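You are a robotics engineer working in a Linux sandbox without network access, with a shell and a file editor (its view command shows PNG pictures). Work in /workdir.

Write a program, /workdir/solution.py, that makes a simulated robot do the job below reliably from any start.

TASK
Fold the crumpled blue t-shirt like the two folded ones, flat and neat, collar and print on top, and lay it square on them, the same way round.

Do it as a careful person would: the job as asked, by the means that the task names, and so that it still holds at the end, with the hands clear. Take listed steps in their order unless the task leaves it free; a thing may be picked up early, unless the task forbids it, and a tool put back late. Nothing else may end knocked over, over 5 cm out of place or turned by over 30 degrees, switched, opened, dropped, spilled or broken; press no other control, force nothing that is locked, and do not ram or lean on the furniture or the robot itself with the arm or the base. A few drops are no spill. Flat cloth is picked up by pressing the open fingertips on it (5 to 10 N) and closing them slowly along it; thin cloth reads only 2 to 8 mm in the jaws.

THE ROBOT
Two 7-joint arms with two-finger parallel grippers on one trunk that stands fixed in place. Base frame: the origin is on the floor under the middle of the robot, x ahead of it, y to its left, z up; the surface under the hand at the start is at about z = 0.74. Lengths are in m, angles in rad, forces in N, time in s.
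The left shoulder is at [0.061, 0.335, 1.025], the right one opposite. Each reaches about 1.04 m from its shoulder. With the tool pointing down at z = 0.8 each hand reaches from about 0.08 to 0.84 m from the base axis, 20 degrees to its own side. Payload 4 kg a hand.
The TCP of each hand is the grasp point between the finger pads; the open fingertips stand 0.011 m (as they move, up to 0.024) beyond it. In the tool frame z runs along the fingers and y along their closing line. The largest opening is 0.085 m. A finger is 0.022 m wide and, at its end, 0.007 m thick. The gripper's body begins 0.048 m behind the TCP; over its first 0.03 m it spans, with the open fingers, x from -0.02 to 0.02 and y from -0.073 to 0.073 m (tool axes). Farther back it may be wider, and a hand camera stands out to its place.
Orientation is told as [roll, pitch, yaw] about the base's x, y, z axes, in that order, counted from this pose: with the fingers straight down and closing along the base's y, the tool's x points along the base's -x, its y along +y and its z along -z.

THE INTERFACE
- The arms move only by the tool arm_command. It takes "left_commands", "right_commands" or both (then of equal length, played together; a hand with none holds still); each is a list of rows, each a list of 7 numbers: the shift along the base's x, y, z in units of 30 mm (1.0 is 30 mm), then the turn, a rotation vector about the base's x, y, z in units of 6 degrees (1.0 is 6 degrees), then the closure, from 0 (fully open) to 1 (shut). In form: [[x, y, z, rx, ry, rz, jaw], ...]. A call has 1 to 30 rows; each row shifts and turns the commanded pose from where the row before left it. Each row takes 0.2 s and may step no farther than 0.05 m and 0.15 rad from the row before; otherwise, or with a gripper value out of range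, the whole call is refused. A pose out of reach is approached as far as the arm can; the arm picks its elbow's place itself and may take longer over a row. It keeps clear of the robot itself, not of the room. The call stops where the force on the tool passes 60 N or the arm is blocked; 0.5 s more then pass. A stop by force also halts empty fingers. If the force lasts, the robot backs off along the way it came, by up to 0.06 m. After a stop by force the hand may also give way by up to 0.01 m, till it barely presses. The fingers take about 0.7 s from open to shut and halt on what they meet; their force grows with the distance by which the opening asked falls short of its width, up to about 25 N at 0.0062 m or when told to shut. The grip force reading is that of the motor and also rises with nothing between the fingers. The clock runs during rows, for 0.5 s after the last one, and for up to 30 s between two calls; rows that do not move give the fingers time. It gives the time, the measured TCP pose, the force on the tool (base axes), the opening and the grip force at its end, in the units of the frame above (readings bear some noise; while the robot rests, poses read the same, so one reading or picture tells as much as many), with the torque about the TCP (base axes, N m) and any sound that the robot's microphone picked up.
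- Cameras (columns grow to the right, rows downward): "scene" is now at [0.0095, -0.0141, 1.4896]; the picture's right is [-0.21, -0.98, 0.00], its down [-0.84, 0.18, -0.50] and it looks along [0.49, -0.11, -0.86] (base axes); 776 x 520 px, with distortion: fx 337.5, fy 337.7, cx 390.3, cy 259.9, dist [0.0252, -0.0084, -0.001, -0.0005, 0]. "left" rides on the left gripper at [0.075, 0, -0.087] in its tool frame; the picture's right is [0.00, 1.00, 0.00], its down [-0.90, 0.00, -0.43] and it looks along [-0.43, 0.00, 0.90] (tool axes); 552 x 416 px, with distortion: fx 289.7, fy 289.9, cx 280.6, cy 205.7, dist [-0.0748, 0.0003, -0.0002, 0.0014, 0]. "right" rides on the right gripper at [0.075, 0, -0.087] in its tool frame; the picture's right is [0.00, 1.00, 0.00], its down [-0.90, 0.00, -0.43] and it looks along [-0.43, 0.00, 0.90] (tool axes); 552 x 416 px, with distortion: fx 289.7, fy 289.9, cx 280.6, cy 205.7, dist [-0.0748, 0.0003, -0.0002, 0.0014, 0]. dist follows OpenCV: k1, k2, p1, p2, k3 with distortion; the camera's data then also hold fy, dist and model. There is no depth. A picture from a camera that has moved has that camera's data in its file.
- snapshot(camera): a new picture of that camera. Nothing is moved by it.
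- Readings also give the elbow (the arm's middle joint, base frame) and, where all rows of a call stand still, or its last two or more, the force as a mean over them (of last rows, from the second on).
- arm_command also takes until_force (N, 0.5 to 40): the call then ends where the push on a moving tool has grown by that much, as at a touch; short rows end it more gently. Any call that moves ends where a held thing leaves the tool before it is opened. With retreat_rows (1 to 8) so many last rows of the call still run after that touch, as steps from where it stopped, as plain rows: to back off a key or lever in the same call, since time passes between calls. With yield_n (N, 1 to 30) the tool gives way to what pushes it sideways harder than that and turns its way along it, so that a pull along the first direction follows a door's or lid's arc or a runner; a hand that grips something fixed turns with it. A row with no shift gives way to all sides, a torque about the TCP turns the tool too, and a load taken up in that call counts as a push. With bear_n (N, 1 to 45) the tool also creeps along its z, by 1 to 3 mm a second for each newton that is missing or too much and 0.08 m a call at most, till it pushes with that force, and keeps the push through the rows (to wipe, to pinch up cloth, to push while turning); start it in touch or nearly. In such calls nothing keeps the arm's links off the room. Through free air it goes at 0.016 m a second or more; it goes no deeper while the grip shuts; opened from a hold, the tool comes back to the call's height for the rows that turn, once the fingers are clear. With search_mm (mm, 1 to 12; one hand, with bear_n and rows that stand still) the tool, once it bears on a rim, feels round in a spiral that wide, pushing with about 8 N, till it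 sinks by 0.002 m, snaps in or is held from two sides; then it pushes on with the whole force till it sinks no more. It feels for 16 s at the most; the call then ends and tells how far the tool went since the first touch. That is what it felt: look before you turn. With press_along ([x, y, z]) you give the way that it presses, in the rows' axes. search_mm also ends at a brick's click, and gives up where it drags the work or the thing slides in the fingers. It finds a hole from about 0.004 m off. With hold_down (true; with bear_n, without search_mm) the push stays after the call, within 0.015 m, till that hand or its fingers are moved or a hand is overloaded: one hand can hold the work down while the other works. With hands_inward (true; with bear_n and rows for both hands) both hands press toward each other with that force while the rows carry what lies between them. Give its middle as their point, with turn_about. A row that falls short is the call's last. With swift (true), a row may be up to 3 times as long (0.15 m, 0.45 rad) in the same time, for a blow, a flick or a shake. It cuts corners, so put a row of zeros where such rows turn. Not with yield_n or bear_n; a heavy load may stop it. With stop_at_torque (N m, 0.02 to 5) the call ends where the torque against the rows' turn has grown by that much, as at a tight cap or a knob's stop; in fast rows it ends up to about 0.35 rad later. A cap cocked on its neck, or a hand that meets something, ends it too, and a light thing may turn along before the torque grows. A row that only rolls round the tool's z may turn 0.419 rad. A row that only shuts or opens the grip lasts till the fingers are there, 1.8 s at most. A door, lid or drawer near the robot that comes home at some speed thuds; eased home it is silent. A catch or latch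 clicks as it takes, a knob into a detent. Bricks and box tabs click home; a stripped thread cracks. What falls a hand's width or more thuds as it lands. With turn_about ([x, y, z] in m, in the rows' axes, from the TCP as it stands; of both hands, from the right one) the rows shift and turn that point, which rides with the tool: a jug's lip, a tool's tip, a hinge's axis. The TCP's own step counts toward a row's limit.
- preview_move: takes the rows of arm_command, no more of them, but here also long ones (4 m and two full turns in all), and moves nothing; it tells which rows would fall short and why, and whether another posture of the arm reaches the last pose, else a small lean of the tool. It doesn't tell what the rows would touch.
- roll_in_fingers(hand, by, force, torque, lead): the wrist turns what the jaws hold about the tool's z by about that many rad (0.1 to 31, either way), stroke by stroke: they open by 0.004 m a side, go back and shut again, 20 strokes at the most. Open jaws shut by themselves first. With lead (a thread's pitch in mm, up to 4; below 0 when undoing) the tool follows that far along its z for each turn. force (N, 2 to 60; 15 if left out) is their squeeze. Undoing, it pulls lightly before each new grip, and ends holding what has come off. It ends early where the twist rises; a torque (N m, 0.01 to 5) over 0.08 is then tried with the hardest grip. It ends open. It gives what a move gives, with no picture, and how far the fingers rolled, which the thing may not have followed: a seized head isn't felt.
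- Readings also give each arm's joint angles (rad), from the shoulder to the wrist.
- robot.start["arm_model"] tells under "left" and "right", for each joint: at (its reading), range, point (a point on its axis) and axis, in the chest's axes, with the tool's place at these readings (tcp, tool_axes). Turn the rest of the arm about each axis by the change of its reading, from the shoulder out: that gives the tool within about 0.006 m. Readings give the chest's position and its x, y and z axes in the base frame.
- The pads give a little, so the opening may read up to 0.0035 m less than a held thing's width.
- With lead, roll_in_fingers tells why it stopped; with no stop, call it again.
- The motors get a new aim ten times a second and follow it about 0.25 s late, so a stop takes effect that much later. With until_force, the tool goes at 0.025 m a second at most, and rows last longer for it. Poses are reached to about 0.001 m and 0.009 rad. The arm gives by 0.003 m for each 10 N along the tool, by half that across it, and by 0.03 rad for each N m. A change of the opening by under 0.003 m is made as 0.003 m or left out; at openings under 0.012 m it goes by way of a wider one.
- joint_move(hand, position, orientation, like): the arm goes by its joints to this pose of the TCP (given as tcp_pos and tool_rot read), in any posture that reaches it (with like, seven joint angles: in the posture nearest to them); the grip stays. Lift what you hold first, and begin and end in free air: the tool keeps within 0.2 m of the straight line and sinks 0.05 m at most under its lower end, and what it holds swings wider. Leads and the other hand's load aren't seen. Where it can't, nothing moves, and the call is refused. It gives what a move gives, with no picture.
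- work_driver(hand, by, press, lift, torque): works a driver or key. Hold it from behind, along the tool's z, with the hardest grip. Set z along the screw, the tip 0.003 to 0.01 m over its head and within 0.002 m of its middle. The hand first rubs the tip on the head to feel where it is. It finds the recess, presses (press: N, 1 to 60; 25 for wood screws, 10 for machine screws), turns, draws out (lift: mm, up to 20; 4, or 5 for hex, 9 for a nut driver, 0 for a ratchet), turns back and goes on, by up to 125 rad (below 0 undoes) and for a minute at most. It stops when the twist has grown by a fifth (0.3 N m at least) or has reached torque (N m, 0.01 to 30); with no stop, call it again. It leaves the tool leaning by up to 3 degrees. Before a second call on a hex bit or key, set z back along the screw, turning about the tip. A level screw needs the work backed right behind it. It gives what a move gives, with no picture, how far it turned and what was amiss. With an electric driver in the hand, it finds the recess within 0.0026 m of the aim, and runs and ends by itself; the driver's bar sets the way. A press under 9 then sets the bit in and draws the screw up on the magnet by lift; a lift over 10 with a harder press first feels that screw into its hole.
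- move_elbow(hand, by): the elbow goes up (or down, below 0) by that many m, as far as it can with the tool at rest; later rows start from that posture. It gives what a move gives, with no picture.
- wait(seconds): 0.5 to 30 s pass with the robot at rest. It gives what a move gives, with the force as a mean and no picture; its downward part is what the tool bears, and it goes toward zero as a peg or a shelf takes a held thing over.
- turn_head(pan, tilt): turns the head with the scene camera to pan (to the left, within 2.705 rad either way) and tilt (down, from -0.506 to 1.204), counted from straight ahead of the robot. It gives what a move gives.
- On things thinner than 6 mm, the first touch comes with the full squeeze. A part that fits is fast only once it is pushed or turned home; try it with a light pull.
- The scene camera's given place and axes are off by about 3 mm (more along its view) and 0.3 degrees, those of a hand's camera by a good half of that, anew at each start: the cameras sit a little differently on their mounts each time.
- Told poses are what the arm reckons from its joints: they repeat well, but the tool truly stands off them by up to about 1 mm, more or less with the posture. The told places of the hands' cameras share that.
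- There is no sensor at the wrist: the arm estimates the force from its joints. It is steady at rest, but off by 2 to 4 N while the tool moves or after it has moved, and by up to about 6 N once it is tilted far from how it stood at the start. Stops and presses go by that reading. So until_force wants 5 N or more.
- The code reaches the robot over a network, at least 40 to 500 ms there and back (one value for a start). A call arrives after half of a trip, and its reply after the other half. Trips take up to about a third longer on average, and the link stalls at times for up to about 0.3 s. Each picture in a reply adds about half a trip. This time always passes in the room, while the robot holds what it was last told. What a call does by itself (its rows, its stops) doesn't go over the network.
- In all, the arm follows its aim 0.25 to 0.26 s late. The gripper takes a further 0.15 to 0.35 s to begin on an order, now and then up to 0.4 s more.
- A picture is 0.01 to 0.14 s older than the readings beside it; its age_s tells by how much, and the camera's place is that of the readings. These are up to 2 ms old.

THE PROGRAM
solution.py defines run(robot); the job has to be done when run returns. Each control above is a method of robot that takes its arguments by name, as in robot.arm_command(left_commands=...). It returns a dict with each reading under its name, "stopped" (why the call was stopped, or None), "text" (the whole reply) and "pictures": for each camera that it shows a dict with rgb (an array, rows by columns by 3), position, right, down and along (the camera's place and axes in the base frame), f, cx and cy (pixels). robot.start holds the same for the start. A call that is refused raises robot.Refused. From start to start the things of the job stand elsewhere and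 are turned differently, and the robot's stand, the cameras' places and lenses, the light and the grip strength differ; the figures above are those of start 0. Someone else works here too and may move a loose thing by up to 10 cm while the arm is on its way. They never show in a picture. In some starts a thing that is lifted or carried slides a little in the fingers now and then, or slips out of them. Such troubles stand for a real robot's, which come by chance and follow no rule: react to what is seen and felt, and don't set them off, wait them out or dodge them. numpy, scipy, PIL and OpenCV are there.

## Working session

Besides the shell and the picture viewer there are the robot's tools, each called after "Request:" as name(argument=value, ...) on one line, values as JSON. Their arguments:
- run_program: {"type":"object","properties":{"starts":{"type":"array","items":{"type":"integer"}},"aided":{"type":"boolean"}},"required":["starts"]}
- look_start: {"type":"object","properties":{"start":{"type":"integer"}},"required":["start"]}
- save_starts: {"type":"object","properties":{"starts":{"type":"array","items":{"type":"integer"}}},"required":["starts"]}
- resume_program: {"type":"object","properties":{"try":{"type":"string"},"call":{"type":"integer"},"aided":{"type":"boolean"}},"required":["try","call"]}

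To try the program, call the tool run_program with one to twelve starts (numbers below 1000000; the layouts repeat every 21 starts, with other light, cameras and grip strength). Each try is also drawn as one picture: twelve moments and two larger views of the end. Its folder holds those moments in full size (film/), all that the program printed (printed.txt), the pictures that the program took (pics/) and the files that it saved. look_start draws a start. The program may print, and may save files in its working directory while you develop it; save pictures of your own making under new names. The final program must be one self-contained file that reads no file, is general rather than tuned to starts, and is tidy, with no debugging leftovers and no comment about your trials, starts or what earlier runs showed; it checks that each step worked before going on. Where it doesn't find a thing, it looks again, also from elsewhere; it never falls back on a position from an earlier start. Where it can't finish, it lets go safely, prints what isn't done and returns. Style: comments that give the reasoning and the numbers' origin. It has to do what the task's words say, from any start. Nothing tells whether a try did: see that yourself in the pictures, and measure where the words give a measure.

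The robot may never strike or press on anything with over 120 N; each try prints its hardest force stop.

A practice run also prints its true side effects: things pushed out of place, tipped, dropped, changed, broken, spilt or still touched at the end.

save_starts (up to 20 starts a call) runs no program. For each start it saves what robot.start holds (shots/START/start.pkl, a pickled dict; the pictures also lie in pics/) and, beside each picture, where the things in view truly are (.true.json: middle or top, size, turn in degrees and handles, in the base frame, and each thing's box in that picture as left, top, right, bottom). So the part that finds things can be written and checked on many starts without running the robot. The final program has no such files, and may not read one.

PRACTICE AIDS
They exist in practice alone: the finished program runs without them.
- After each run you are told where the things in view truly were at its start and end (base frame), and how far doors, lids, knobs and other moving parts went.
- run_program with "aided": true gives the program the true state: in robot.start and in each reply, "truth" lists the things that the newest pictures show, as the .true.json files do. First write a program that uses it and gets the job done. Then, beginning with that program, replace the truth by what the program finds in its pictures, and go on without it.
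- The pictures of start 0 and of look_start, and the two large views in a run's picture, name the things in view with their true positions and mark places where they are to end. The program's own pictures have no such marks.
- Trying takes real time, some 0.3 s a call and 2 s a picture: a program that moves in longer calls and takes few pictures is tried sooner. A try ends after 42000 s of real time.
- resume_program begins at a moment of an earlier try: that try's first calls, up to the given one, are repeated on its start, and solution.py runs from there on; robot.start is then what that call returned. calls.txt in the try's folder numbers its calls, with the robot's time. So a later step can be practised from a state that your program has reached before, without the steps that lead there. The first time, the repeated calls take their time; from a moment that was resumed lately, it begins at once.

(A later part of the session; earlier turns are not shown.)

```bash
cd /workdir && cat dev/c_see.py
```

```text
# ---------------------------------------------------------------- seeing

# Pictures are resampled into a view from above. A cell is about a pixel of the scene camera.
CELL, FAR_X, LEFT_Y = 0.002, 1.25, 0.52
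GRID = np.stack(np.meshgrid(np.arange(FAR_X, 0.10, -CELL), np.arange(LEFT_Y, -0.56, -CELL), indexing="ij"), -1)


def project(picture, points):
    """Pixel columns and rows of points in the base frame, with OpenCV's lens distortion."""
    ray = points - np.asarray(picture["position"])
    depth = np.maximum(ray @ np.asarray(picture["along"]), 1e-3)
    x, y = ray @ np.asarray(picture["right"]) / depth, ray @ np.asarray(picture["down"]) / depth
    k1, k2, p1, p2, k3 = picture["dist"]
    r2 = x * x + y * y
    gain = 1 + r2 * (k1 + r2 * (k2 + r2 * k3))
    column = (x * gain + 2 * p1 * x * y + p2 * (r2 + 2 * x * x)) * picture["f"] + picture["cx"]
    row = (y * gain + p1 * (r2 + 2 * y * y) + 2 * p2 * x * y) * picture["fy"] + picture["cy"]
    return np.where(r2 < 3, column, -1e4), np.where(r2 < 3, row, -1e4)


def top_view(picture, height):
    """The picture as seen from above, true to scale for what lies at this height over the table."""
    column, row = project(picture, np.dstack([GRID, np.full(GRID.shape[:2], TABLE + height)]))
    return cv2.remap(picture["rgb"], column.astype("f4"), row.astype("f4"), cv2.INTER_LINEAR)


def seen_on_table(picture, point):
    """Where a point in the air appears in a top view of the table."""
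    eye = np.asarray(picture["position"])
    return (eye + (point - eye) * (eye[2] - TABLE) / (eye[2] - point[2]))[:2]


def morph(mask, operation, radius):
    size = 2 * int(round(radius / CELL)) + 1
    disc = cv2.getStructuringElement(cv2.MORPH_ELLIPSE, (size, size))
    return cv2.morphologyEx(mask.astype("u1"), operation, disc) > 0


def region(polygon):
    """The mask of a polygon on the table."""
    cells = np.round(([LEFT_Y, FAR_X] - polygon[:, ::-1]) / CELL).astype("i4")
    return cv2.fillPoly(np.zeros(GRID.shape[:2], "u1"), [cells], 1) > 0


class View:
    """Masks of the cloth and of its print in a top view."""

    def __init__(self, picture, height):
        rgb = top_view(picture, height)
        self.rgb = rgb  #DEV
        smooth = cv2.GaussianBlur(rgb.astype("f4"), (0, 0), 0.7) + 3
        # Blue over red cancels light and shade; taking off the table's value cancels the colour cast.
        blueness = np.log(smooth[..., 2] / smooth[..., 0])
        near_cloth = morph(blueness > 0.5, cv2.MORPH_DILATE, 0.04) & ~morph(blueness > 0.2, cv2.MORPH_DILATE, 0.01)
        near_cloth &= rgb.any(-1)
        if near_cloth.any():
            blueness -= np.median(blueness[near_cloth])
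        # The cloth is about 1.2 bluer than the table; a pixel half on each reads 0.45.
        self.blue = morph((blueness > 0.45) & (smooth[..., 2] > 1.08 * smooth[..., 1]), cv2.MORPH_OPEN, CELL)
        # The yellow text belongs to the cloth, but not the wooden bench past the table's right edge.
        self.yellow = morph(self.blue, cv2.MORPH_DILATE, 0.02) & (blueness < -0.25) & (GRID[..., 1] > -0.47)
        within = morph(self.blue, cv2.MORPH_CLOSE, 0.04)
        whitish = morph(within & (blueness > 0.15), cv2.MORPH_OPEN, 2 * CELL)
        lettered = within & morph(self.yellow, cv2.MORPH_DILATE, 0.01)
        cloth = morph(self.blue | self.yellow | lettered | whitish, cv2.MORPH_CLOSE, 2 * CELL)
        self.cloth = ndi.binary_fill_holes(cloth)
        # The print is white and yellow: three times as red as the cloth around it, and more.
        self.light = smooth[..., 0] / cv2.medianBlur(np.clip(smooth[..., 0], 1, 255).astype("u1"), 31)
        self.ink = morph(self.cloth, cv2.MORPH_ERODE, 0.008) & (self.light > 2)


def pieces(mask, least):
    """The connected parts of a mask with at least this area, the largest first."""
    labels, _ = ndi.label(mask)
    sizes = np.bincount(labels.ravel())[1:] * CELL ** 2
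    return [labels == i + 1 for i in np.argsort(-sizes) if sizes[i] >= least]


Corner = collections.namedtuple("Corner", "point inward angle index")


class Outline:
    """The outline of a mask, counter-clockwise, with its corners."""

    def __init__(self, mask):
        self.mask, self.points = mask, GRID[mask]
        self.centre, self.area = self.points.mean(0), mask.sum() * CELL ** 2
        contours = cv2.findContours(mask.astype("u1"), cv2.RETR_EXTERNAL, cv2.CHAIN_APPROX_NONE)[0]
        column, row = max(contours, key=len)[:, 0].T
        edge = ndi.gaussian_filter1d(GRID[row, column], 1.0, axis=0, mode="wrap")
        if cv2.contourArea(edge.astype("f4"), True) < 0:
            edge = edge[::-1]
        self.edge = resample(np.vstack([edge, edge[:1]]), CELL)
        self.tree = cKDTree(self.edge)

    def corners(self, arm=0.026, widest=2.4):
        """The corners sharper than widest, measured over arms this long; the sharpest one in any case."""
        k = int(arm / CELL)
        back, ahead = (np.roll(self.edge, shift, 0) - self.edge for shift in (k, -k))
        angle = (heading(back.T) - heading(ahead.T)) % (2 * np.pi)
        sharpest = (angle <= ndi.minimum_filter1d(angle, 2 * k - 1, mode="wrap")) & (angle <= max(widest, angle.min()))
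        return [Corner(self.edge[i], toward(heading(ahead[i]) + angle[i] / 2), angle[i], i)
                for i in np.nonzero(sharpest)[0]]

    def gap(self, points):
        return self.tree.query(points)[0]

    def fit(self, frame, model):
        """The frame, shifted and turned till the model's points lie on the outline.

        Points far from it count less and less, so that a corner that is folded over does no harm.
        """
        for limit in np.linspace(0.04, 0.008, 25):
            points = frame.world(model)
            gap, index = self.tree.query(points)
            weight = 1 / (1 + (gap / limit) ** 2)[:, None] ** 2
            start, end = ((weight * p).sum(0) / weight.sum() for p in (points, self.edge[index]))
            spread = (weight * (points - start)).T @ (self.edge[index] - end)
            turn = np.arctan2(spread[0, 1] - spread[1, 0], np.trace(spread))
            frame = Frame(Frame(end, turn).world(frame.origin - start), frame.angle + turn)
        return frame


def front_edge(picture, before):
    """The table's front edge: the first long step from bright to dark, coming from x = before."""
    grey = np.log(cv2.GaussianBlur(top_view(picture, 0).astype("f4").mean(2), (0, 0), 1) + 8)
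    step = np.median((grey[:-4] - grey[4:])[:, np.abs(GRID[0, :, 1]) < 0.3], axis=1)
    x = GRID[2:-2, 0, 0]
    found = np.nonzero((x < before) & (step > 0.15))[0]
    return x[found[0] + np.argmax(step[found[0]:found[0] + 4])] if len(found) else None
```

```bash
cd /workdir && cat dev/d_shirt.py
```

```text
# ---------------------------------------------------------------- the shirt and the pile

# The flat shirt's outline, measured in top views: u from the hem to the collar, v from its middle line.
HEM, ARMPIT, CUFF, SLEEVE, SHOULDER, NECK, COLLAR, NAPE = np.array(
    [(0, 0.15), (0.24, 0.157), (0.232, 0.195), (0.312, 0.246), (0.382, 0.133), (0.416, 0.066), (0.43, 0.053),
     (0.416, 0)])
HALF_OUTLINE = np.array([(0, 0), HEM, ARMPIT, CUFF, SLEEVE, SHOULDER, NECK, COLLAR, NAPE])
OUTLINE = np.vstack([resample(HALF_OUTLINE, 0.006), resample(HALF_OUTLINE[::-1] * [1, -1], 0.006)])
# Its print and the shirts of the pile, measured likewise. The print is a wheel over a line of text.
WHEEL_RADIUS, WHEEL_U, TEXT_BELOW_WHEEL, TEXT_SIZE = 0.041, 0.283, 0.065, (0.024, 0.132)
FOLDED, WHEEL_BELOW_MIDDLE, PILE_HEIGHT = np.array([0.229, 0.189]), 0.034, 0.041
# The folds that give this size. The side folds take 0.005 m more than half the width for their bend.
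CREASE_U, FOLD_V = COLLAR[0] - FOLDED[0], FOLDED[1] / 2 + 0.005
# A side fold is pinched just inside the crease and just inside the shoulder, where the hem lies under it.
FOLD_ENDS = (0.014, 0.176)


def misfit(measures):
    """Sum of squared deviations, from rows of (value seen, value when all is well, tolerable deviation)."""
    seen, usual, spread = np.array(measures).T
    return np.sum(((seen - usual) / spread) ** 2)


def reach(points, axis, sign, at):
    """How far these points go along +-u or +-v, within 0.015 m of a value of the other coordinate."""
    return np.max(sign * points[np.abs(points[:, 1 - axis] - at) < 0.015, axis], initial=-1)


def find_wheel(view, within):
    """The hub of the print's wheel within this mask, or None: a light ring with dark cloth beside it."""
    light = (np.clip(view.light - 1, 0, 2) / 2 + ~view.blue) * view.cloth
    size = int(0.06 / CELL)
    off_rim = np.abs(CELL * np.hypot(*np.mgrid[-size:size + 1, -size:size + 1]) - WHEEL_RADIUS)
    rim, beside = off_rim < 0.003, np.abs(off_rim - 0.009) < 0.002
    score = cv2.filter2D(light.astype("f4"), -1, (rim / rim.sum() - beside / beside.sum()).astype("f4"))
    score *= within
    peak = (score > 0.9 * score.max()) & (dist(GRID, GRID.reshape(-1, 2)[score.argmax()]) < 0.01)
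    return GRID[peak].mean(0) if score.max() > 0.5 else None       # a whole rim scores over 1


def find_print(view, within):
    """The frame of a print whose wheel lies in this mask: from its hub toward the collar; or None."""
    wheel = find_wheel(view, within)
    if wheel is None:
        return None
    radius = dist(GRID, wheel)
    letters = GRID[(view.yellow | view.ink) & (radius > WHEEL_RADIUS + 0.011) & (radius < 0.11)]
    if len(letters) < 60:       # the whole line covers about 400 cells
        return None

    def on_line(angle):
        u, v = (2 * (Frame(wheel, angle).local(letters) + [TEXT_BELOW_WHEEL, 0]) / TEXT_SIZE).T
        return np.sum(np.exp(-u ** 2 - v ** 8))

    return Frame(wheel, max(heading(wheel - letters.mean(0)) + np.arange(-0.4, 0.4, 0.005), key=on_line))


def find_pile(picture, within=True):
    """The frame of the pile, from its middle toward its collar, or None."""
    view = View(picture, PILE_HEIGHT)
    for _ in range(2):      # the loose shirt may show its wheel too, but not in a clean rectangle
        badge = find_print(view, within)
        if badge is None:
            return None
        pile = Frame(badge.world((WHEEL_BELOW_MIDDLE, 0)), badge.angle)
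        top, near, around = (region(pile.world(rectangle(FOLDED + extra))) for extra in (-0.03, 0.08, 0.12))
        if view.cloth[top].mean() > 0.7 and view.cloth[around & ~near].mean() < 0.25:
            return pile
        within = within & (dist(GRID, badge.origin) > WHEEL_RADIUS)
    return None


def find_side(outline, within_reach, leeway):
    """The hem corner and the sleeve tip of a side of the shirt that lies free, or None.

    From the one to the other the outline runs straight to the notch of the armpit and then round
    the cuff. The lengths are those of the flat outline, less a tenth for cloth that lies loosely.
    Of two good sides the one nearer to the robot is taken.
    """
    def depth(part, way):
        return way * (part - part[0]) @ leftward(unit(part[-1] - part[0]))

    if outline.area < 0.075:    # less than half of the flat shirt's 0.14 m2 is still a heap
        return None
    sides = []
    corners = [c for c in outline.corners(widest=2.5) if within_reach(c.point)]
    for (hem, sleeve), way in itertools.product(itertools.permutations(corners, 2), (1, -1)):
        steps = way * (sleeve.index - hem.index) % len(outline.edge)
        if not 0.28 < steps * CELL < 0.46:
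            continue
        path = outline.edge[(hem.index + way * np.arange(steps + 1)) % len(outline.edge)]
        notch = int(np.clip(np.argmax(depth(path, way)), 5, steps - 5))
        error = misfit([(dist(hem.point, sleeve.point), 0.30, 0.025),
                        (notch * CELL, 0.22, 0.025),                                # the side seam
                        (np.abs(depth(path[:notch], way)).max(), 0.004, 0.008),     # its bow
                        (depth(path, way)[notch], 0.06, 0.015),                     # depth of the armpit
                        ((steps - notch) * CELL, 0.128, 0.02),                      # round the cuff
                        (-depth(path[notch:], way).min(), 0.018, 0.01),             # the cuff's corner
                        (hem.angle, 1.9, 0.25),
                        (sleeve.angle, 1.9, 0.25)])
        if error < leeway:
            sides.append((error + 30 * path[:, 0].mean(), hem, sleeve))
    return min(sides, key=lambda side: side[0])[1:] if sides else None


def find_waist(view, outline, leeway):
    """For a shirt that lies open and print up: the left and right end of its middle fold. Else None.

    Ridges shift the cloth about, so each side is fitted by itself, from its sleeve to its hem.
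    """
    badge = find_print(view, outline.mask)
    # With the collar toward the robot the arms would have to cross.
    if badge is None or outline.area < 0.11 or abs(badge.angle) > 1.9:
        return None
    start = outline.fit(Frame(badge.world((-WHEEL_U, 0)), badge.angle), OUTLINE)
    ends, gaps = [], []
    for side in (1, -1):
        model = OUTLINE[(side * OUTLINE[:, 1] > 0.1) & (OUTLINE[:, 0] > 0.06)]
        frame = outline.fit(start, model)
        seam = outline.edge[outline.tree.query(frame.world((CREASE_U, side * ARMPIT[1])))[1]]
        ends.append(seam - side * 0.014 * frame.axes[1])     # a finger's half width and 3 mm inside it
        gaps.append(np.median(outline.gap(frame.world(model))))
    line = Frame(np.mean(ends, 0), heading(ends[0] - ends[1]) - np.pi / 2)
    wheel = line.local(badge.origin)
    measures = [(dist(*ends), 0.282, 0.02), (outline.area, 0.134, 0.007),
                (gaps[0], 0.002, 0.003), (gaps[1], 0.002, 0.003),
                (wheel[0], WHEEL_U - CREASE_U - 0.003, 0.006), (wheel[1], 0, 0.018),
                (wrap(line.angle - badge.angle), 0, 0.1)]
    print("waist", np.array(ends).tolist(), round(np.degrees(line.angle), 1), "seen", np.array(measures)[:, 0], "error", round(misfit(measures), 1))  #DEV
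    return ends if misfit(measures) < leeway else None


def find_half(view, outline, leeway):
    """For a shirt whose lower half is folded under: the near and far end of its right fold. Else None."""
    wheel = find_wheel(view, outline.mask)
    if wheel is None or not 0.06 < outline.area < 0.1:
        return None
    # The crease is the straight edge that passes nearest to the wheel.
    angle = min(np.arange(0, 2 * np.pi, 0.02), key=lambda a: np.max((wheel - outline.edge) @ toward(a)))
    frame, stations = Frame(wheel, angle), np.linspace(-FOLD_V, FOLD_V, 9)
    slope, below = np.polyfit(stations, [reach(frame.local(outline.points), 0, -1, v) for v in stations], 1)
    frame = Frame(frame.world((-below, 0)), angle + np.arctan(slope))
    cloth, corners = frame.local(outline.points), frame.local([c.point for c in outline.corners(0.016, 2.75)])
    left, right = (corners[np.argmin(dist(corners, (FOLDED[0], v)))] for v in (COLLAR[1], -COLLAR[1]))
    collar, crease = (left + right) / 2, [-reach(cloth, 0, -1, v) for v in stations]
    measures = [(below, WHEEL_U - CREASE_U, 0.01), (np.ptp(crease), 0.003, 0.005),
                (collar[0], FOLDED[0], 0.008), (collar[1], 0, 0.012),
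                (left[0] - right[0], 0, 0.012), (left[1] - right[1], 0.096, 0.012),
                (reach(cloth, 1, 1, 0.015), ARMPIT[1], 0.015), (reach(cloth, 1, -1, 0.015), ARMPIT[1], 0.015)]
    print("half", frame.origin, round(np.degrees(frame.angle), 1), "seen", np.array(measures)[:, 0], "error", round(misfit(measures), 1), "area", round(outline.area, 4))  #DEV
    if misfit(measures) > leeway:
        return None
    # If the cloth is sheared, the fold follows the collar most of the way, to keep that in the middle.
    return list(frame.world([(crease[0] + FOLD_ENDS[0], -FOLD_V), (FOLD_ENDS[1], 0.8 * collar[1] - FOLD_V)]))


def neatness(picture, pile):
    """By how much the shirt on the pile keeps within the task's measures, seen from straight above.

    These are 0.025 m for its size and its edges, taken for the print's place too, and 0.015 m for
    what sticks out. The collar stands 0.01 m out of the shoulder line by the shirt's own cut.
    """
    view = View(picture, PILE_HEIGHT + 0.02)
    near = dist(GRID, pile.origin) < 0.25
    parts, wheel = pieces(view.cloth & near, 0.02), find_wheel(view, near)
    if not parts or wheel is None:
        return -np.inf
    cloth = pile.local(GRID[parts[0]])
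    margins = [0.025 - np.abs(np.ptp(cloth, axis=0) - FOLDED).max(),
               0.025 - np.abs(pile.local(wheel) + [WHEEL_BELOW_MIDDLE, 0]).max()]
    for axis, sign in itertools.product((0, 1), (-1, 1)):
        edge = np.median([reach(cloth, axis, sign, at) for at in np.linspace(-0.07, 0.07, 8)])
        farthest = np.max(sign * cloth[:, axis])
        allowed = 0.025 if (axis, sign) == (0, 1) else 0.015
        margins += [0.025 - abs(farthest - FOLDED[axis] / 2), allowed - (farthest - edge)]
    print("packet u", cloth[:, 0].min().round(3), cloth[:, 0].max().round(3), "v", cloth[:, 1].min().round(3), cloth[:, 1].max().round(3), "wheel", pile.local(wheel) + [WHEEL_BELOW_MIDDLE, 0], "margins", (np.array(margins) * 1000).round().astype(int))  #DEV
    return min(margins)
```

```bash
cd /workdir && cat dev/e_job.py; cat dev/z_debug.py; cat dev/mk.sh; ls dev; ls
```

```text
# ---------------------------------------------------------------- the job

# Parked, the hands hide neither shirt nor pile, and every joint is near the middle of its range.
PARK = {"left": np.array([0.66, 0.12, 1.04]), "right": np.array([0.66, -0.40, 1.02])}
PARK_STANCE = [0.35, 0, 0]
PARK_JOINTS = {"left": [0.2, 0.5, 0.1, 1.2, 0, 1.1, -0.3], "right": [-0.15, 0.45, 0, 1.35, 0, 1.0, 0.15]}
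# Pan and tilt: the first shows the whole table, the others look left, right and further out.
HEAD_POSES = ((-0.2, 0.85), (0.15, 1.05), (-0.5, 1.05), (-0.1, 0.6))
# The table, measured in top views: its depth to the back wall, its right edge, the middle of its free part.
TABLE_DEPTH, RIGHT_EDGE, MIDDLE_Y = 0.70, -0.48, -0.21
PINCH_GAP = 0.04        # this much cloth is gathered into a pinch
INSET = 0.015           # from a corner to the middle of its pinch, so that both fingers stand on cloth
ROUNDS, STACKINGS = 40, 4       # the job takes five rounds and one stacking if nothing goes wrong


class Setback(Exception):
    """A step did not come out as it should."""


class GiveUp(Exception):
    """The job cannot be finished."""


class Job:
    def __init__(self, robot):
        self.robot, self.arms = robot, Arms(robot)
        self.pile = self.front = self.far = self.head = self.picture = self.view = None
        self.bias = np.zeros(3)                 # what has to be added to the scene camera's place
        self.tried = collections.Counter()      # steps since the shirt was last opened up
        self.fresh_starts = self.misses = self.stackings = 0
        self.stacked = False                    # the shirt was brought over the pile and not seen elsewhere since

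    # ------------------------------------------------------------ looking

    def snapshot(self, head=HEAD_POSES[0]):
        if head != self.head:
            self.robot.turn_head(pan=head[0], tilt=head[1])
        picture = self.robot.snapshot(camera="scene")["pictures"]["scene"]
        self.head, self.picture = head, dict(picture, position=picture["position"] + self.bias)
        return self.picture

    def search(self, find, fresh=True):
        """What find makes of a picture. If that is None, it is tried with the head turned elsewhere."""
        found = None if fresh else find(self.picture)
        for head in HEAD_POSES:
            if found is None:
                found = find(self.snapshot(head))
        return found

    def peek(self):
        """A picture of the pile from straight above, by the left hand's camera.

        The lean puts the pile in the upper half of the picture, clear of the open fingers.
        """
        arms, eye, facing = self.arms, above(self.pile.origin, 0.43), 1.0
        stance = np.r_[0.22 * toward(facing), facing]
        stance = choose_stances(arms.last(), {"left": eye - tool_rotation(stance).apply(HAND_CAMERA)},
                                {"left": facing}, arms.wall, lean=stance[:2])["left"]
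        arms.to({"left": eye - tool_rotation(stance).apply(HAND_CAMERA)}, 0.5, opening=JAWS, stances={"left": stance})
        arms.run()
        picture = self.robot.snapshot(camera="left")["pictures"]["left"]
        self.park(["left"])
        return picture

    def survey(self):
        """Finds the pile and the table."""
        for hand in ("right", "left"):
            self.arms.swing_to(hand, PARK[hand], PARK_STANCE, PARK_JOINTS[hand])
        self.pile = self.search(find_pile)
        if self.pile is None:
            raise GiveUp("the pile of folded shirts is not in sight")
        self.front = self.search(lambda picture: front_edge(picture, self.pile.origin[0]), fresh=False)
        if self.front is None:
            raise GiveUp("the table's front edge is not in sight")
        self.arms.wall = self.front + TABLE_DEPTH
        self.far = min(self.arms.wall - 0.07, 0.98)     # the fingertips keep off the wall and within reach
        # The scene camera's mounting error misplaces things by up to 0.01 m. The hand's camera is
        # nearer and truer, so the pile as it sees it corrects all later pictures.
        close = find_pile(self.peek(), dist(GRID, self.pile.origin) < 0.1)
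        print("pile", self.pile.origin, np.degrees(self.pile.angle), "front", self.front, "close", close and (close.origin, np.degrees(close.angle)))  #DEV
        if close and dist(close.origin, self.pile.origin) < 0.018:
            self.bias[:2], self.pile = close.origin - self.pile.origin, close

    def follow_pile(self, picture):
        """Takes note if the pile was moved, which may be by 0.1 m; its wheel is 0.034 m off its middle."""
        pile = find_pile(picture, dist(GRID, self.pile.origin) < 0.17)
        print("pile now", pile and (pile.origin, np.degrees(pile.angle)))  #DEV
        if pile and dist(pile.origin, self.pile.origin) > 0.008:
            self.pile = pile

    def find_shirt(self, picture):
        """The outline of the largest piece of cloth beside the pile, or None."""
        self.view = View(picture, 0.005)
        corners = self.pile.world(rectangle(FOLDED + [0.016, 0.027]))   # the lower shirt lies a little askew
        box = np.vstack([corners, [seen_on_table(picture, above(c, PILE_HEIGHT)) for c in corners]])
        hidden = region(cv2.convexHull(box.astype("f4"))[:, 0])
        parts = pieces(self.view.cloth & ~hidden & (GRID[..., 1] > RIGHT_EDGE - 0.05), 0.004)
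        return Outline(parts[0]) if parts else None

    def look(self):
        shirt = self.search(self.find_shirt)
        if shirt is None:
            raise Setback("the shirt is not in sight")
        return shirt

    # ------------------------------------------------------------ gripping and carrying

    def off_pile(self, point):
        """The distance from the pile's edge."""
        return dist(np.maximum(np.abs(self.pile.local(point)) - FOLDED / 2, 0), 0)

    def within_reach(self, point):
        """Whether this point is on the table, with room for the open fingers."""
        return (self.front + 0.01 < point[0] < self.far + 0.01 and point[1] > RIGHT_EDGE - 0.01
                and self.off_pile(point) > 0.03)

    def holding(self):
        """The hands with cloth in them: empty jaws shut to 0, the thinnest pinch reads 0.0016 m."""
        return [h for h in HANDS if self.arms.pose[h][6] == 0 and self.arms.opening(h) > 0.0008]

    def play(self, hands=(), **options):
        """Plays the queued moves; these hands must then hold the cloth."""
        if not self.arms.run(**options):
            raise Setback("a move was cut short")
        if not set(hands) <= set(self.holding()):
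            raise Setback("the cloth is not in the fingers")

    def pinch(self, spots, facings, free=False, gap=PINCH_GAP, ridge=0.0058, floor=0.0):
        """Presses the open fingertips on the cloth and gathers it into a ridge along the facing."""
        arms = self.arms
        stances = choose_stances(arms.last(), {h: above(spots[h], floor) for h in spots}, facings, arms.wall,
                                 level=True, free=free)

        def step(height, **how):
            # A leaning finger touches with the corner of its tip, 0.01 m off its middle.
            arms.to({h: above(spots[h], floor + height + 0.010 * np.sin(dist(stances[h][:2], 0))) for h in spots},
                    stances=stances, **how)

        step(0.06, speed=0.6, opening=gap)
        if min(map(self.off_pile, spots.values())) < 0.13:
            # The pile may have been moved by 0.1 m since the last look, so here the hand feels its way.
            self.play()
            step(0.011, rows=2)
            self.play(until_force=15)
        else:
            step(0.011, rows=1)
        # The arm gives by 0.003 m for 10 N, so 0.001 to 0.003 m too deep is the 5 to 10 N that cloth needs.
        for height in (-0.002, -0.003):
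            step(height, rows=1)
        for opening, height in zip(np.linspace(gap, 0.013, 4)[1:], (-0.001, -0.003, -0.001)):
            step(height, rows=1, opening=opening)
        # The squeeze builds up slowly. A row that changes only the grip waits for it, for 1.8 s at
        # most, so the order to shut is given twice, with the ridge's thickness asked in between.
        for opening in (0.0, ridge, 0.0):
            arms.by(spots, 0, rows=1, opening=opening)
        self.play(spots)

    def pinch_corners(self, corners):
        self.pinch({h: c.point + INSET * c.inward for h, c in corners.items()},
                   {h: heading(c.inward) for h, c in corners.items()}, free=True)

    def span(self):
        return dist(self.arms.tip("left"), self.arms.tip("right"))

    def carry(self, tips, **how):
        """Takes both hands to these points. They turn with the line between them, which stays taut."""
        ends = [np.array([t[h] for h in HANDS]) for t in ({h: self.arms.tip(h) for h in HANDS}, tips)]
        lines = [left - right for left, right in ends]
        turn = wrap(heading(lines[1]) - heading(lines[0]))
        count = int(abs(turn) / 0.45) + 1       # within such a step the line shortens by under 3 %
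        for part in np.arange(1, count + 1) / count:
            middle = (1 - part) * ends[0].mean(0) + part * ends[1].mean(0)
            first, last = Rotation.from_rotvec([[0, 0, part * turn], [0, 0, (part - 1) * turn]]).apply(lines)
            line = (1 - part) * first + part * last
            self.arms.to({"left": middle + line / 2, "right": middle - line / 2}, turn=turn / count, **how)

    def let_go(self, hands, away=(0, 0), gap=PINCH_GAP, rise=0.06):
        self.arms.by(hands, 0, rows=1, opening=gap)
        self.arms.by(hands, np.r_[away, 0.03], rows=1)
        self.arms.by(hands, [0, 0, rise], rows=1)

    def put_down(self, hands):
        arms = self.arms
        if hands:
            arms.to({h: above(arms.tip(h), min(arms.tip(h)[2] - TABLE, 0.025)) for h in hands})
            self.let_go(hands)

    def park(self, hands=HANDS):
        """Ends the queued moves with the hands out of the view, and unwinds an arm that needs it."""
        arms = self.arms
        arms.to({h: PARK[h] for h in hands}, 0.6, stances={h: PARK_STANCE for h in hands})
        there = arms.run()
        if not there:       # a move by the joints has to begin in free air
            arms.by(hands, [0, 0, 0.1], opening=PINCH_GAP)
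            arms.run()
        for hand in hands:
            wound = np.abs(np.subtract(arms.reading[hand + "_joint angles"], PARK_JOINTS[hand])).max() > 1.2
            if wound or not there:
                arms.swing_to(hand, PARK[hand], PARK_STANCE, PARK_JOINTS[hand])

    def clear(self):
        """Lays down what the hands hold, in the middle of the table if it is aloft, and parks them."""
        arms, held = self.arms, self.holding()
        if any(arms.tip(h)[2] > TABLE + PILE_HEIGHT for h in held):
            # Both hands rise and leave the pile side by side; then there is room to park an empty one.
            for aside in (0, min(-0.1 - arms.tip("right")[1], 0)):
                arms.to({h: above(arms.tip(h) + [0, aside, 0], 0.4) for h in HANDS})
            if len(held) == 1:
                self.park([other(held[0])])
            tips = np.array([arms.tip(h)[:2] for h in held])
            middle = np.array([max(self.front + 0.3, 0.55), MIDDLE_Y])
            for at, height in ((middle, 0.4), (middle - [0.1, 0], 0.025)):
                arms.to({h: above(at + tip - tips.mean(0), height) for h, tip in zip(held, tips)})
        self.put_down(held)
        arms.by(HANDS, [0, 0, 0.05], opening=PINCH_GAP)
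        self.park()

    # ------------------------------------------------------------ spreading

    def take_ends(self, shirt):
        """Takes the heap by two far-apart corners.

        The right hand lifts it by a tip. What then hangs lowest is the corner of the shirt that is
        farthest from there; laid down toward the right, the shirt trails it at its left end.
        """
        arms = self.arms
        if dist(arms.tip("left"), PARK["left"]) > 0.02:
            self.park()
        badge = find_print(self.view, shirt.mask)
        collar = [badge.world((COLLAR[0] - WHEEL_U, v)) for v in (-COLLAR[1], COLLAR[1])] if badge else []

        def rank(corner):       # in reach first, then sharp; a point of the collar counts as sharper
            beyond = max(dist(corner.point, SHOULDER_AT["right"][:2]) - 0.83, 0)
            on_collar = any(dist(point, corner.point) < 0.03 for point in collar)
            return 5 * (not self.within_reach(corner.point)) + 10 * beyond + corner.angle - 1.5 * on_collar

        corners = sorted(shirt.corners(widest=3), key=rank)
        tip = corners[self.misses // 2 % len(corners)]      # after two misses the next best one is tried
        self.misses += 1
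        self.pinch({"right": tip.point + INSET * tip.inward}, {"right": 0.0}, free=True)
        self.misses = 0
        # The shirt's diagonal is about 0.5 m, so from that height its end just touches the table.
        x = max(self.front + 0.17, 0.48)
        arms.by(["right"], [0, 0, 0.1])
        arms.to({"right": above((x, -0.03), 0.51)}, 0.4, turn=-arms.last()["right"][5])
        arms.by(["right"], [0, -0.01, -0.01], rows=1)
        arms.to({"right": above((x, -0.12), 0.40)}, 0.4)
        arms.to({"right": above((x, -0.41), 0.16)}, 0.4)
        self.play(["right"])
        cloth = self.look().points
        end = cloth[np.argmax(cloth[:, 1])]
        inward = unit(cloth[dist(cloth, end) < 0.03].mean(0) - end)
        self.pinch({"left": end + INSET * inward}, {"left": 0.0}, free=True)

    def stretch_and_lay(self):
        """Lifts the shirt, draws it taut between the hands, and lays it down away from the robot."""
        def hold(ahead, height, span, **how):
            x = min(max(self.front + 0.05, 0.42) + ahead, self.far)
            self.carry({"left": above((x, MIDDLE_Y + span / 2), height),
                        "right": above((x, MIDDLE_Y - span / 2), height)}, **how)

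        hold(0, 0.42, min(self.span() + 0.01, 0.5), speed=0.35)
        self.play(HANDS)
        hold(0, 0.42, 0.54, speed=0.05)     # no two points of the shirt are farther apart than this
        self.arms.run(until_force=5)        # the least that stands out from the force reading's noise
        self.play(HANDS)
        span = self.span() - 0.015
        print("span", span)  #DEV
        drop = np.clip(0.79 - span, 0.3, 0.42)      # the wider it is held, the less far it hangs
        hold(0.01, drop, span)
        hold(drop + 0.03, 0.04, span)
        self.play(HANDS)

    def open_up(self, shirt):
        """Spreads the heap till a side lies free; if none does, a hand changes over to the lowest corner."""
        def lowest(outline):
            return min(outline.corners(), key=lambda c: c.point[0] + (not self.within_reach(c.point)))

        self.take_ends(shirt)
        self.stretch_and_lay()
        for hand in HANDS:
            shirt = self.look()
            if find_side(shirt, self.within_reach, 14):
                break
            across = lowest(shirt).point[1] - MIDDLE_Y
            if abs(across) > 0.15:      # far to one side, only that side's hand gets there
                hand = "left" if across > 0 else "right"
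            self.put_down([hand])
            self.play()
            self.pinch_corners({hand: lowest(self.look())})
            self.stretch_and_lay()
        self.put_down(HANDS)
        self.play()

    def lay_by_side(self, shirt, hem, sleeve):
        """Hangs the shirt from one side, where it falls open like a sheet, and lays it flat, print up.

        Drawn toward the side that is held, it keeps its face up; drawn the other way, it turns over.
        """
        hem_hand, to_hem = ("left", 1) if hem.point[1] > sleeve.point[1] else ("right", -1)
        print_up = (self.view.ink & shirt.mask).sum() > 40      # a tenth of the print's cells
        self.pinch_corners({hem_hand: hem, other(hem_hand): sleeve})
        left, right = (self.arms.tip(h)[:2] for h in HANDS)
        outward = np.copysign(1, leftward(left - right) @ (shirt.centre - right))
        way = outward if print_up else -outward     # along x
        print("side lay", way, "ink", (self.view.ink & shirt.mask).sum(), "span", self.span())  #DEV

        def hold(x, height, tilt, **how):
            # The pinches are 0.307 m apart on the cloth. The sleeve stands out from the side, so the
            # hem's hand is lower by tilt while the shirt hangs, and lags behind once it lies.
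            lag = 0.045 - 1.1 * tilt
            width = np.sqrt(0.307 ** 2 - lag ** 2 - tilt ** 2)
            y = MIDDLE_Y - 0.115 * to_hem
            self.carry({other(hem_hand): above((x, y), height),
                        hem_hand: above((x - way * lag, y + to_hem * width), height - tilt)}, **how)

        # The shirt is 0.49 m from tip to tip. The hands go 0.53 m, which draws it smooth at the end.
        near = max(self.front + 0.04, 0.31) if way < 0 else np.clip(self.front - 0.02, 0.35, 0.5)
        start, end = (near, min(near + 0.53, self.far - 0.01))[::int(way)]
        self.arms.by(HANDS, [0, 0, 0.1])
        if way > 0:
            hold(start + 0.04, 0.33, 0.02)
        hold(start, 0.5, 0.025)
        hold(start + 0.01 * way, 0.48, 0.025, rows=2)
        hold(end - 0.12 * way, 0.11, 0.02)
        hold(end, 0.015, 0)
        self.play(HANDS)
        self.let_go(HANDS)
        self.park()

    # ------------------------------------------------------------ folding

    def half_place(self):
        """Where the crease is to lie: beside the pile, with the collar to the far right.

        There the left hand gets to the near end of the right fold, and the right one to its far end.
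        """
        place = Frame((max(self.front + 0.11, 0.45), 0), -0.65)
        left_side = place.world([(0, ARMPIT[1]), SLEEVE - (CREASE_U, 0)])[:, 1].max()
        pile_side = self.pile.world(rectangle(FOLDED))[:, 1].min()
        return Frame(place.origin + [0, min(pile_side - 0.035 - left_side, -0.04)], place.angle)

    def halve(self, ends):
        """Hangs the shirt from its middle fold and lays it down toward the crease, the collar on top."""
        across = heading(ends[0] - ends[1])
        self.pinch(dict(zip(HANDS, ends)), dict.fromkeys(HANDS, across), free=True)
        place = self.half_place()

        def hold(frame, u, height, width=0.146, **how):     # 0.003 m more than the cloth has keeps it taut
            self.carry({h: above(frame.world((u, v)), height) for h, v in zip(HANDS, (width, -width))}, **how)

        # The upper half hangs 0.23 m. It touches down 0.05 m too far out and is drawn smooth from there.
        hold(Frame(np.mean(ends, 0), across - np.pi / 2), 0, 0.2, dist(*ends) / 2)
        hold(place, 0.29, 0.27)
        hold(place, 0.28, 0.22, speed=0.2)
        hold(place, 0.22, 0.17, speed=0.2)
        lean = 0.4 * place.axes[0]      # fingers that point along the cloth lay the crease over
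        hold(place, 0.04, 0.035, speed=0.2, lean=lean)
        hold(place, 0, 0.012, speed=0.15, lean=lean)
        self.play(HANDS)
        self.let_go(HANDS, -0.02 * place.axes[0], gap=0.03)
        self.park()

    def fold_onto_pile(self, ends):
        """Hangs the halved shirt from its right fold and lays it on the pile in an S.

        The right side hangs down behind the rest and ends up under it. Going left and down at 45
        degrees lays the left side on the pile; coming back lays the middle over both.
        """
        if abs(heading(ends[1] - ends[0]) - self.half_place().angle) > 0.7:
            raise Setback("the halved shirt lies turned")
        along = heading(ends[1] - ends[0])
        self.pinch(dict(zip(HANDS, ends)), dict.fromkeys(HANDS, along), gap=0.045, ridge=0.0075)
        if self.arms.opening("right") < 0.004:      # one layer: the hem under the shoulder was missed
            self.let_go(["right"], gap=0.05, rise=0.01)
            self.pinch({"right": ends[1]}, {"right": along}, gap=0.05, ridge=0.0075, floor=-0.001)

        def hold(line, back, height, **how):
            """Holds the fold taut, so far left of this line and so high over the pile's top."""
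            self.carry({h: above(line.world((u, back)), PILE_HEIGHT + height)
                        for h, u in zip(HANDS, (-0.003, dist(*ends) + 0.003))}, **how)

        # The left sleeve's tip hangs 0.346 m below the fold.
        self.arms.by(HANDS, [0, 0, 0.05])
        hold(Frame(ends[0], along), 0.06, 0.25)
        hold(Frame(ends[0], along), 0.04, 0.37)
        self.play(HANDS)
        self.follow_pile(self.snapshot())
        # Let go, the bunched cloth opens out by 0.007 m at the crease and by 0.017 m at the fold.
        edge = Frame(self.pile.world(np.array([FOLD_ENDS[0] + 0.007, 0.017]) - FOLDED / 2), self.pile.angle)
        hold(edge, 0, 0.37, speed=0.25)
        # On the way left, back and height add up to the cloth's length from the fold to where it
        # would meet this line again: twice the packet's width, less 0.02 m for the two bends.
        length = 2 * FOLDED[1] - 0.02
        hold(edge, length - 0.35, 0.35, rows=3)
        hold(edge, length - 0.16, 0.16, speed=0.2)
        hold(edge, 0.15, 0.155, speed=0.15)
        lean = 0.3 * edge.axes[1]
        hold(edge, 0.03, 0.045, speed=0.2, lean=lean)
        hold(edge, 0, 0.016, speed=0.15, lean=lean)
        self.stacked = True
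        self.play(HANDS)
        self.stackings += 1
        self.let_go(HANDS, -0.02 * edge.axes[1], gap=0.03, rise=0.08)
        self.park()

    def take_off_pile(self):
        """Takes the shirt back to the table, by a pinch right of its middle, where the elbow has room."""
        self.pinch({"left": self.pile.world((0.03, -0.04))}, {"left": 0.0}, free=True, floor=PILE_HEIGHT + 0.003)
        self.arms.by(["left"], [0, 0, 0.1])
        self.play(["left"])
        self.tried.clear()
        self.clear()

    # ------------------------------------------------------------ deciding

    def advance(self, shirt):
        """Takes the latest step that the shirt's shape allows; if that keeps failing, starts afresh.

        Each shape has seven or eight measures, so a misfit of that size means that all are just
        tolerable. The leeway grows with each attempt, so that a small flaw cannot hold the job up.
        """
        def in_reach(ends):
            return ends and all(map(self.within_reach, ends))

        tried, grace = self.tried, 2 * max(self.fresh_starts - 1, 0)
        half = tried["halve"] and tried["stack"] < 2 and find_half(self.view, shirt, 11 + grace)
        waist = tried["halve"] < 2 and find_waist(self.view, shirt, 3 + 4 * tried["lay"] + grace)
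        side = tried["lay"] < 3 and find_side(shirt, self.within_reach, 20)
        if in_reach(half):
            tried["stack"] += 1
            self.fold_onto_pile(half)
        elif in_reach(waist):
            tried["halve"] += 1
            self.halve(waist)
        elif side:
            tried["lay"] += 1
            self.lay_by_side(shirt, *side)
        else:
            tried.clear()
            self.fresh_starts += 1
            self.open_up(shirt)

    def lies_neatly(self):
        """Measures the shirt on the pile. At first it has to keep 0.004 m within the task's measures."""
        margin = neatness(self.peek(), self.pile)
        print(f"The shirt is on the pile, with {1000 * margin:.0f} mm to spare.")
        return margin >= max(0.006 - 0.002 * self.stackings, 0)

    def work(self):
        self.survey()
        for _ in range(ROUNDS):
            try:
                shirt = self.find_shirt(self.snapshot())
                # A heap covers 0.03 m2; with less than half of that beside the pile, the shirt is on it.
                self.stacked &= shirt is None or shirt.area < 0.015
                if not self.stacked:
                    self.follow_pile(self.picture)
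                    shirt = self.search(self.find_shirt, fresh=False)
                    if shirt is None:
                        raise GiveUp("the shirt is not in sight")
                    self.advance(shirt)
                elif self.lies_neatly():
                    return
                elif self.stackings < STACKINGS:
                    self.take_off_pile()
                else:
                    raise GiveUp("the shirt is on the pile, but not neat")
            except Setback as trouble:
                print("Setback:", trouble)
                self.clear()
        raise GiveUp("the shirt is not folded on the pile")


def run(robot):
    job = Job(robot)
    try:
        job.work()
    except GiveUp as reason:
        print("Not done:", reason)
        job.clear()

import os, sys, time
class Spy:
    def __init__(s, robot):
        s.r = robot; s.start = robot.start; s.Refused = robot.Refused; s.n = 0; s.t0 = time.time()
    def __getattr__(s, name):
        f = getattr(s.r, name)
        def call(**kw):
            fr = sys._getframe(1); names = []
            while fr and len(names) < 4: names.append(fr.f_code.co_name); fr = fr.f_back
            r = f(**kw); s.n += 1; s.last = r
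            rows = max([len(kw.get(h + '_commands', [])) for h in HANDS])
            print(f"#{s.n} [{time.time()-s.t0:.0f}s t={r.get('time_s')}] {name} {'<'.join(n for n in names if n not in ('run','<module>'))} {rows or ''} {r.get('stopped') or ''}")
            if name in ('arm_command', 'joint_move', 'wait'):
                for h in HANDS:
                    if name == 'arm_command' and h + '_commands' not in kw: continue
                    R = Rotation.from_euler('xyz', r[h + '_tool_rot']) * TOOL_DOWN; x, y, z = R.as_matrix().T
                    print('    ', h[0], (r[h + '_tcp_pos'] + TIP * z).round(4), f'face {np.arctan2(y[0], -y[1]):.2f} z {z[0]:.2f},{z[1]:.2f}', 'F', r[h + '_wrist_force'], 'o', r[h + '_opening'], r[h + '_grasp_force'], 'elb', np.round(r[h + '_elbow'], 2))
                for l in r['text'].split('\n'):
                    if 'reach' in l or 'sound' in l or 'left the' in l or 'short' in l: print('     !!', l[:300])
            if name == 'snapshot':
                for t in r.get('truth', []) or []:
                    if t.get('name') == 'blue t-shirt': print('     T', t.get('own_corners'), t.get('neck'), t.get('lies_open'), t.get('top_z'), 'box', t.get('corners'))
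                    elif 'folded' in t.get('name', ''): print('     T pile', t.get('centre'), t.get('yaw'))
            return r
        return call
try: START = int(os.getcwd().split('start')[-1].split('_')[0])
except Exception: START = 0
_run = run
def run(robot):
    np.set_printoptions(suppress=True, precision=3, linewidth=200)
    try: _run(Spy(robot))
    finally: print('\n'.join([' ' * 150] * 40))
cd /workdir; cat dev/a_base.py dev/b_arms.py dev/c_see.py dev/d_shirt.py dev/e_job.py "$@" > solution.py
if [ -n "$FINAL" ]; then sed -i '/#DEV$/d' solution.py; fi
a.png
a_base.py
b_arms.py
c_see.py
d_shirt.py
e_job.py
fake.py
fake2.py
fin.py
kin.pkl
kin.py
lib0.py
lib1.py
load.py
log.sh
m.jpg
m1.jpg
m2.jpg
mk.sh
mont.py
old_a_base_019.py
old_b_arms_019.py
old_c_see_019.py
old_d_shirt_012.py
old_d_shirt_014.py
old_d_shirt_016.py
old_d_shirt_019.py
old_e_job_007.py
old_e_job_009.py
old_e_job_012.py
old_e_job_014.py
old_e_job_016.py
old_e_job_019.py
p1.py
res.py
t1.py
t10.py
t11.py
t12.py
t13.py
t14.py
t15.py
t16.py
t17.py
t18.py
t19.py
t2.py
t20.py
t21.py
t22.py
t23.py
t24.py
t3.py
t4.py
t5.py
t6.py
t7.py
t8.py
t9.py
top.log
tops.py
u.py
x6.py
y_air.py
y_pat.py
y_resume.py
z_debug.py
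dev
pics
runs
shots
solution.py
start0
```

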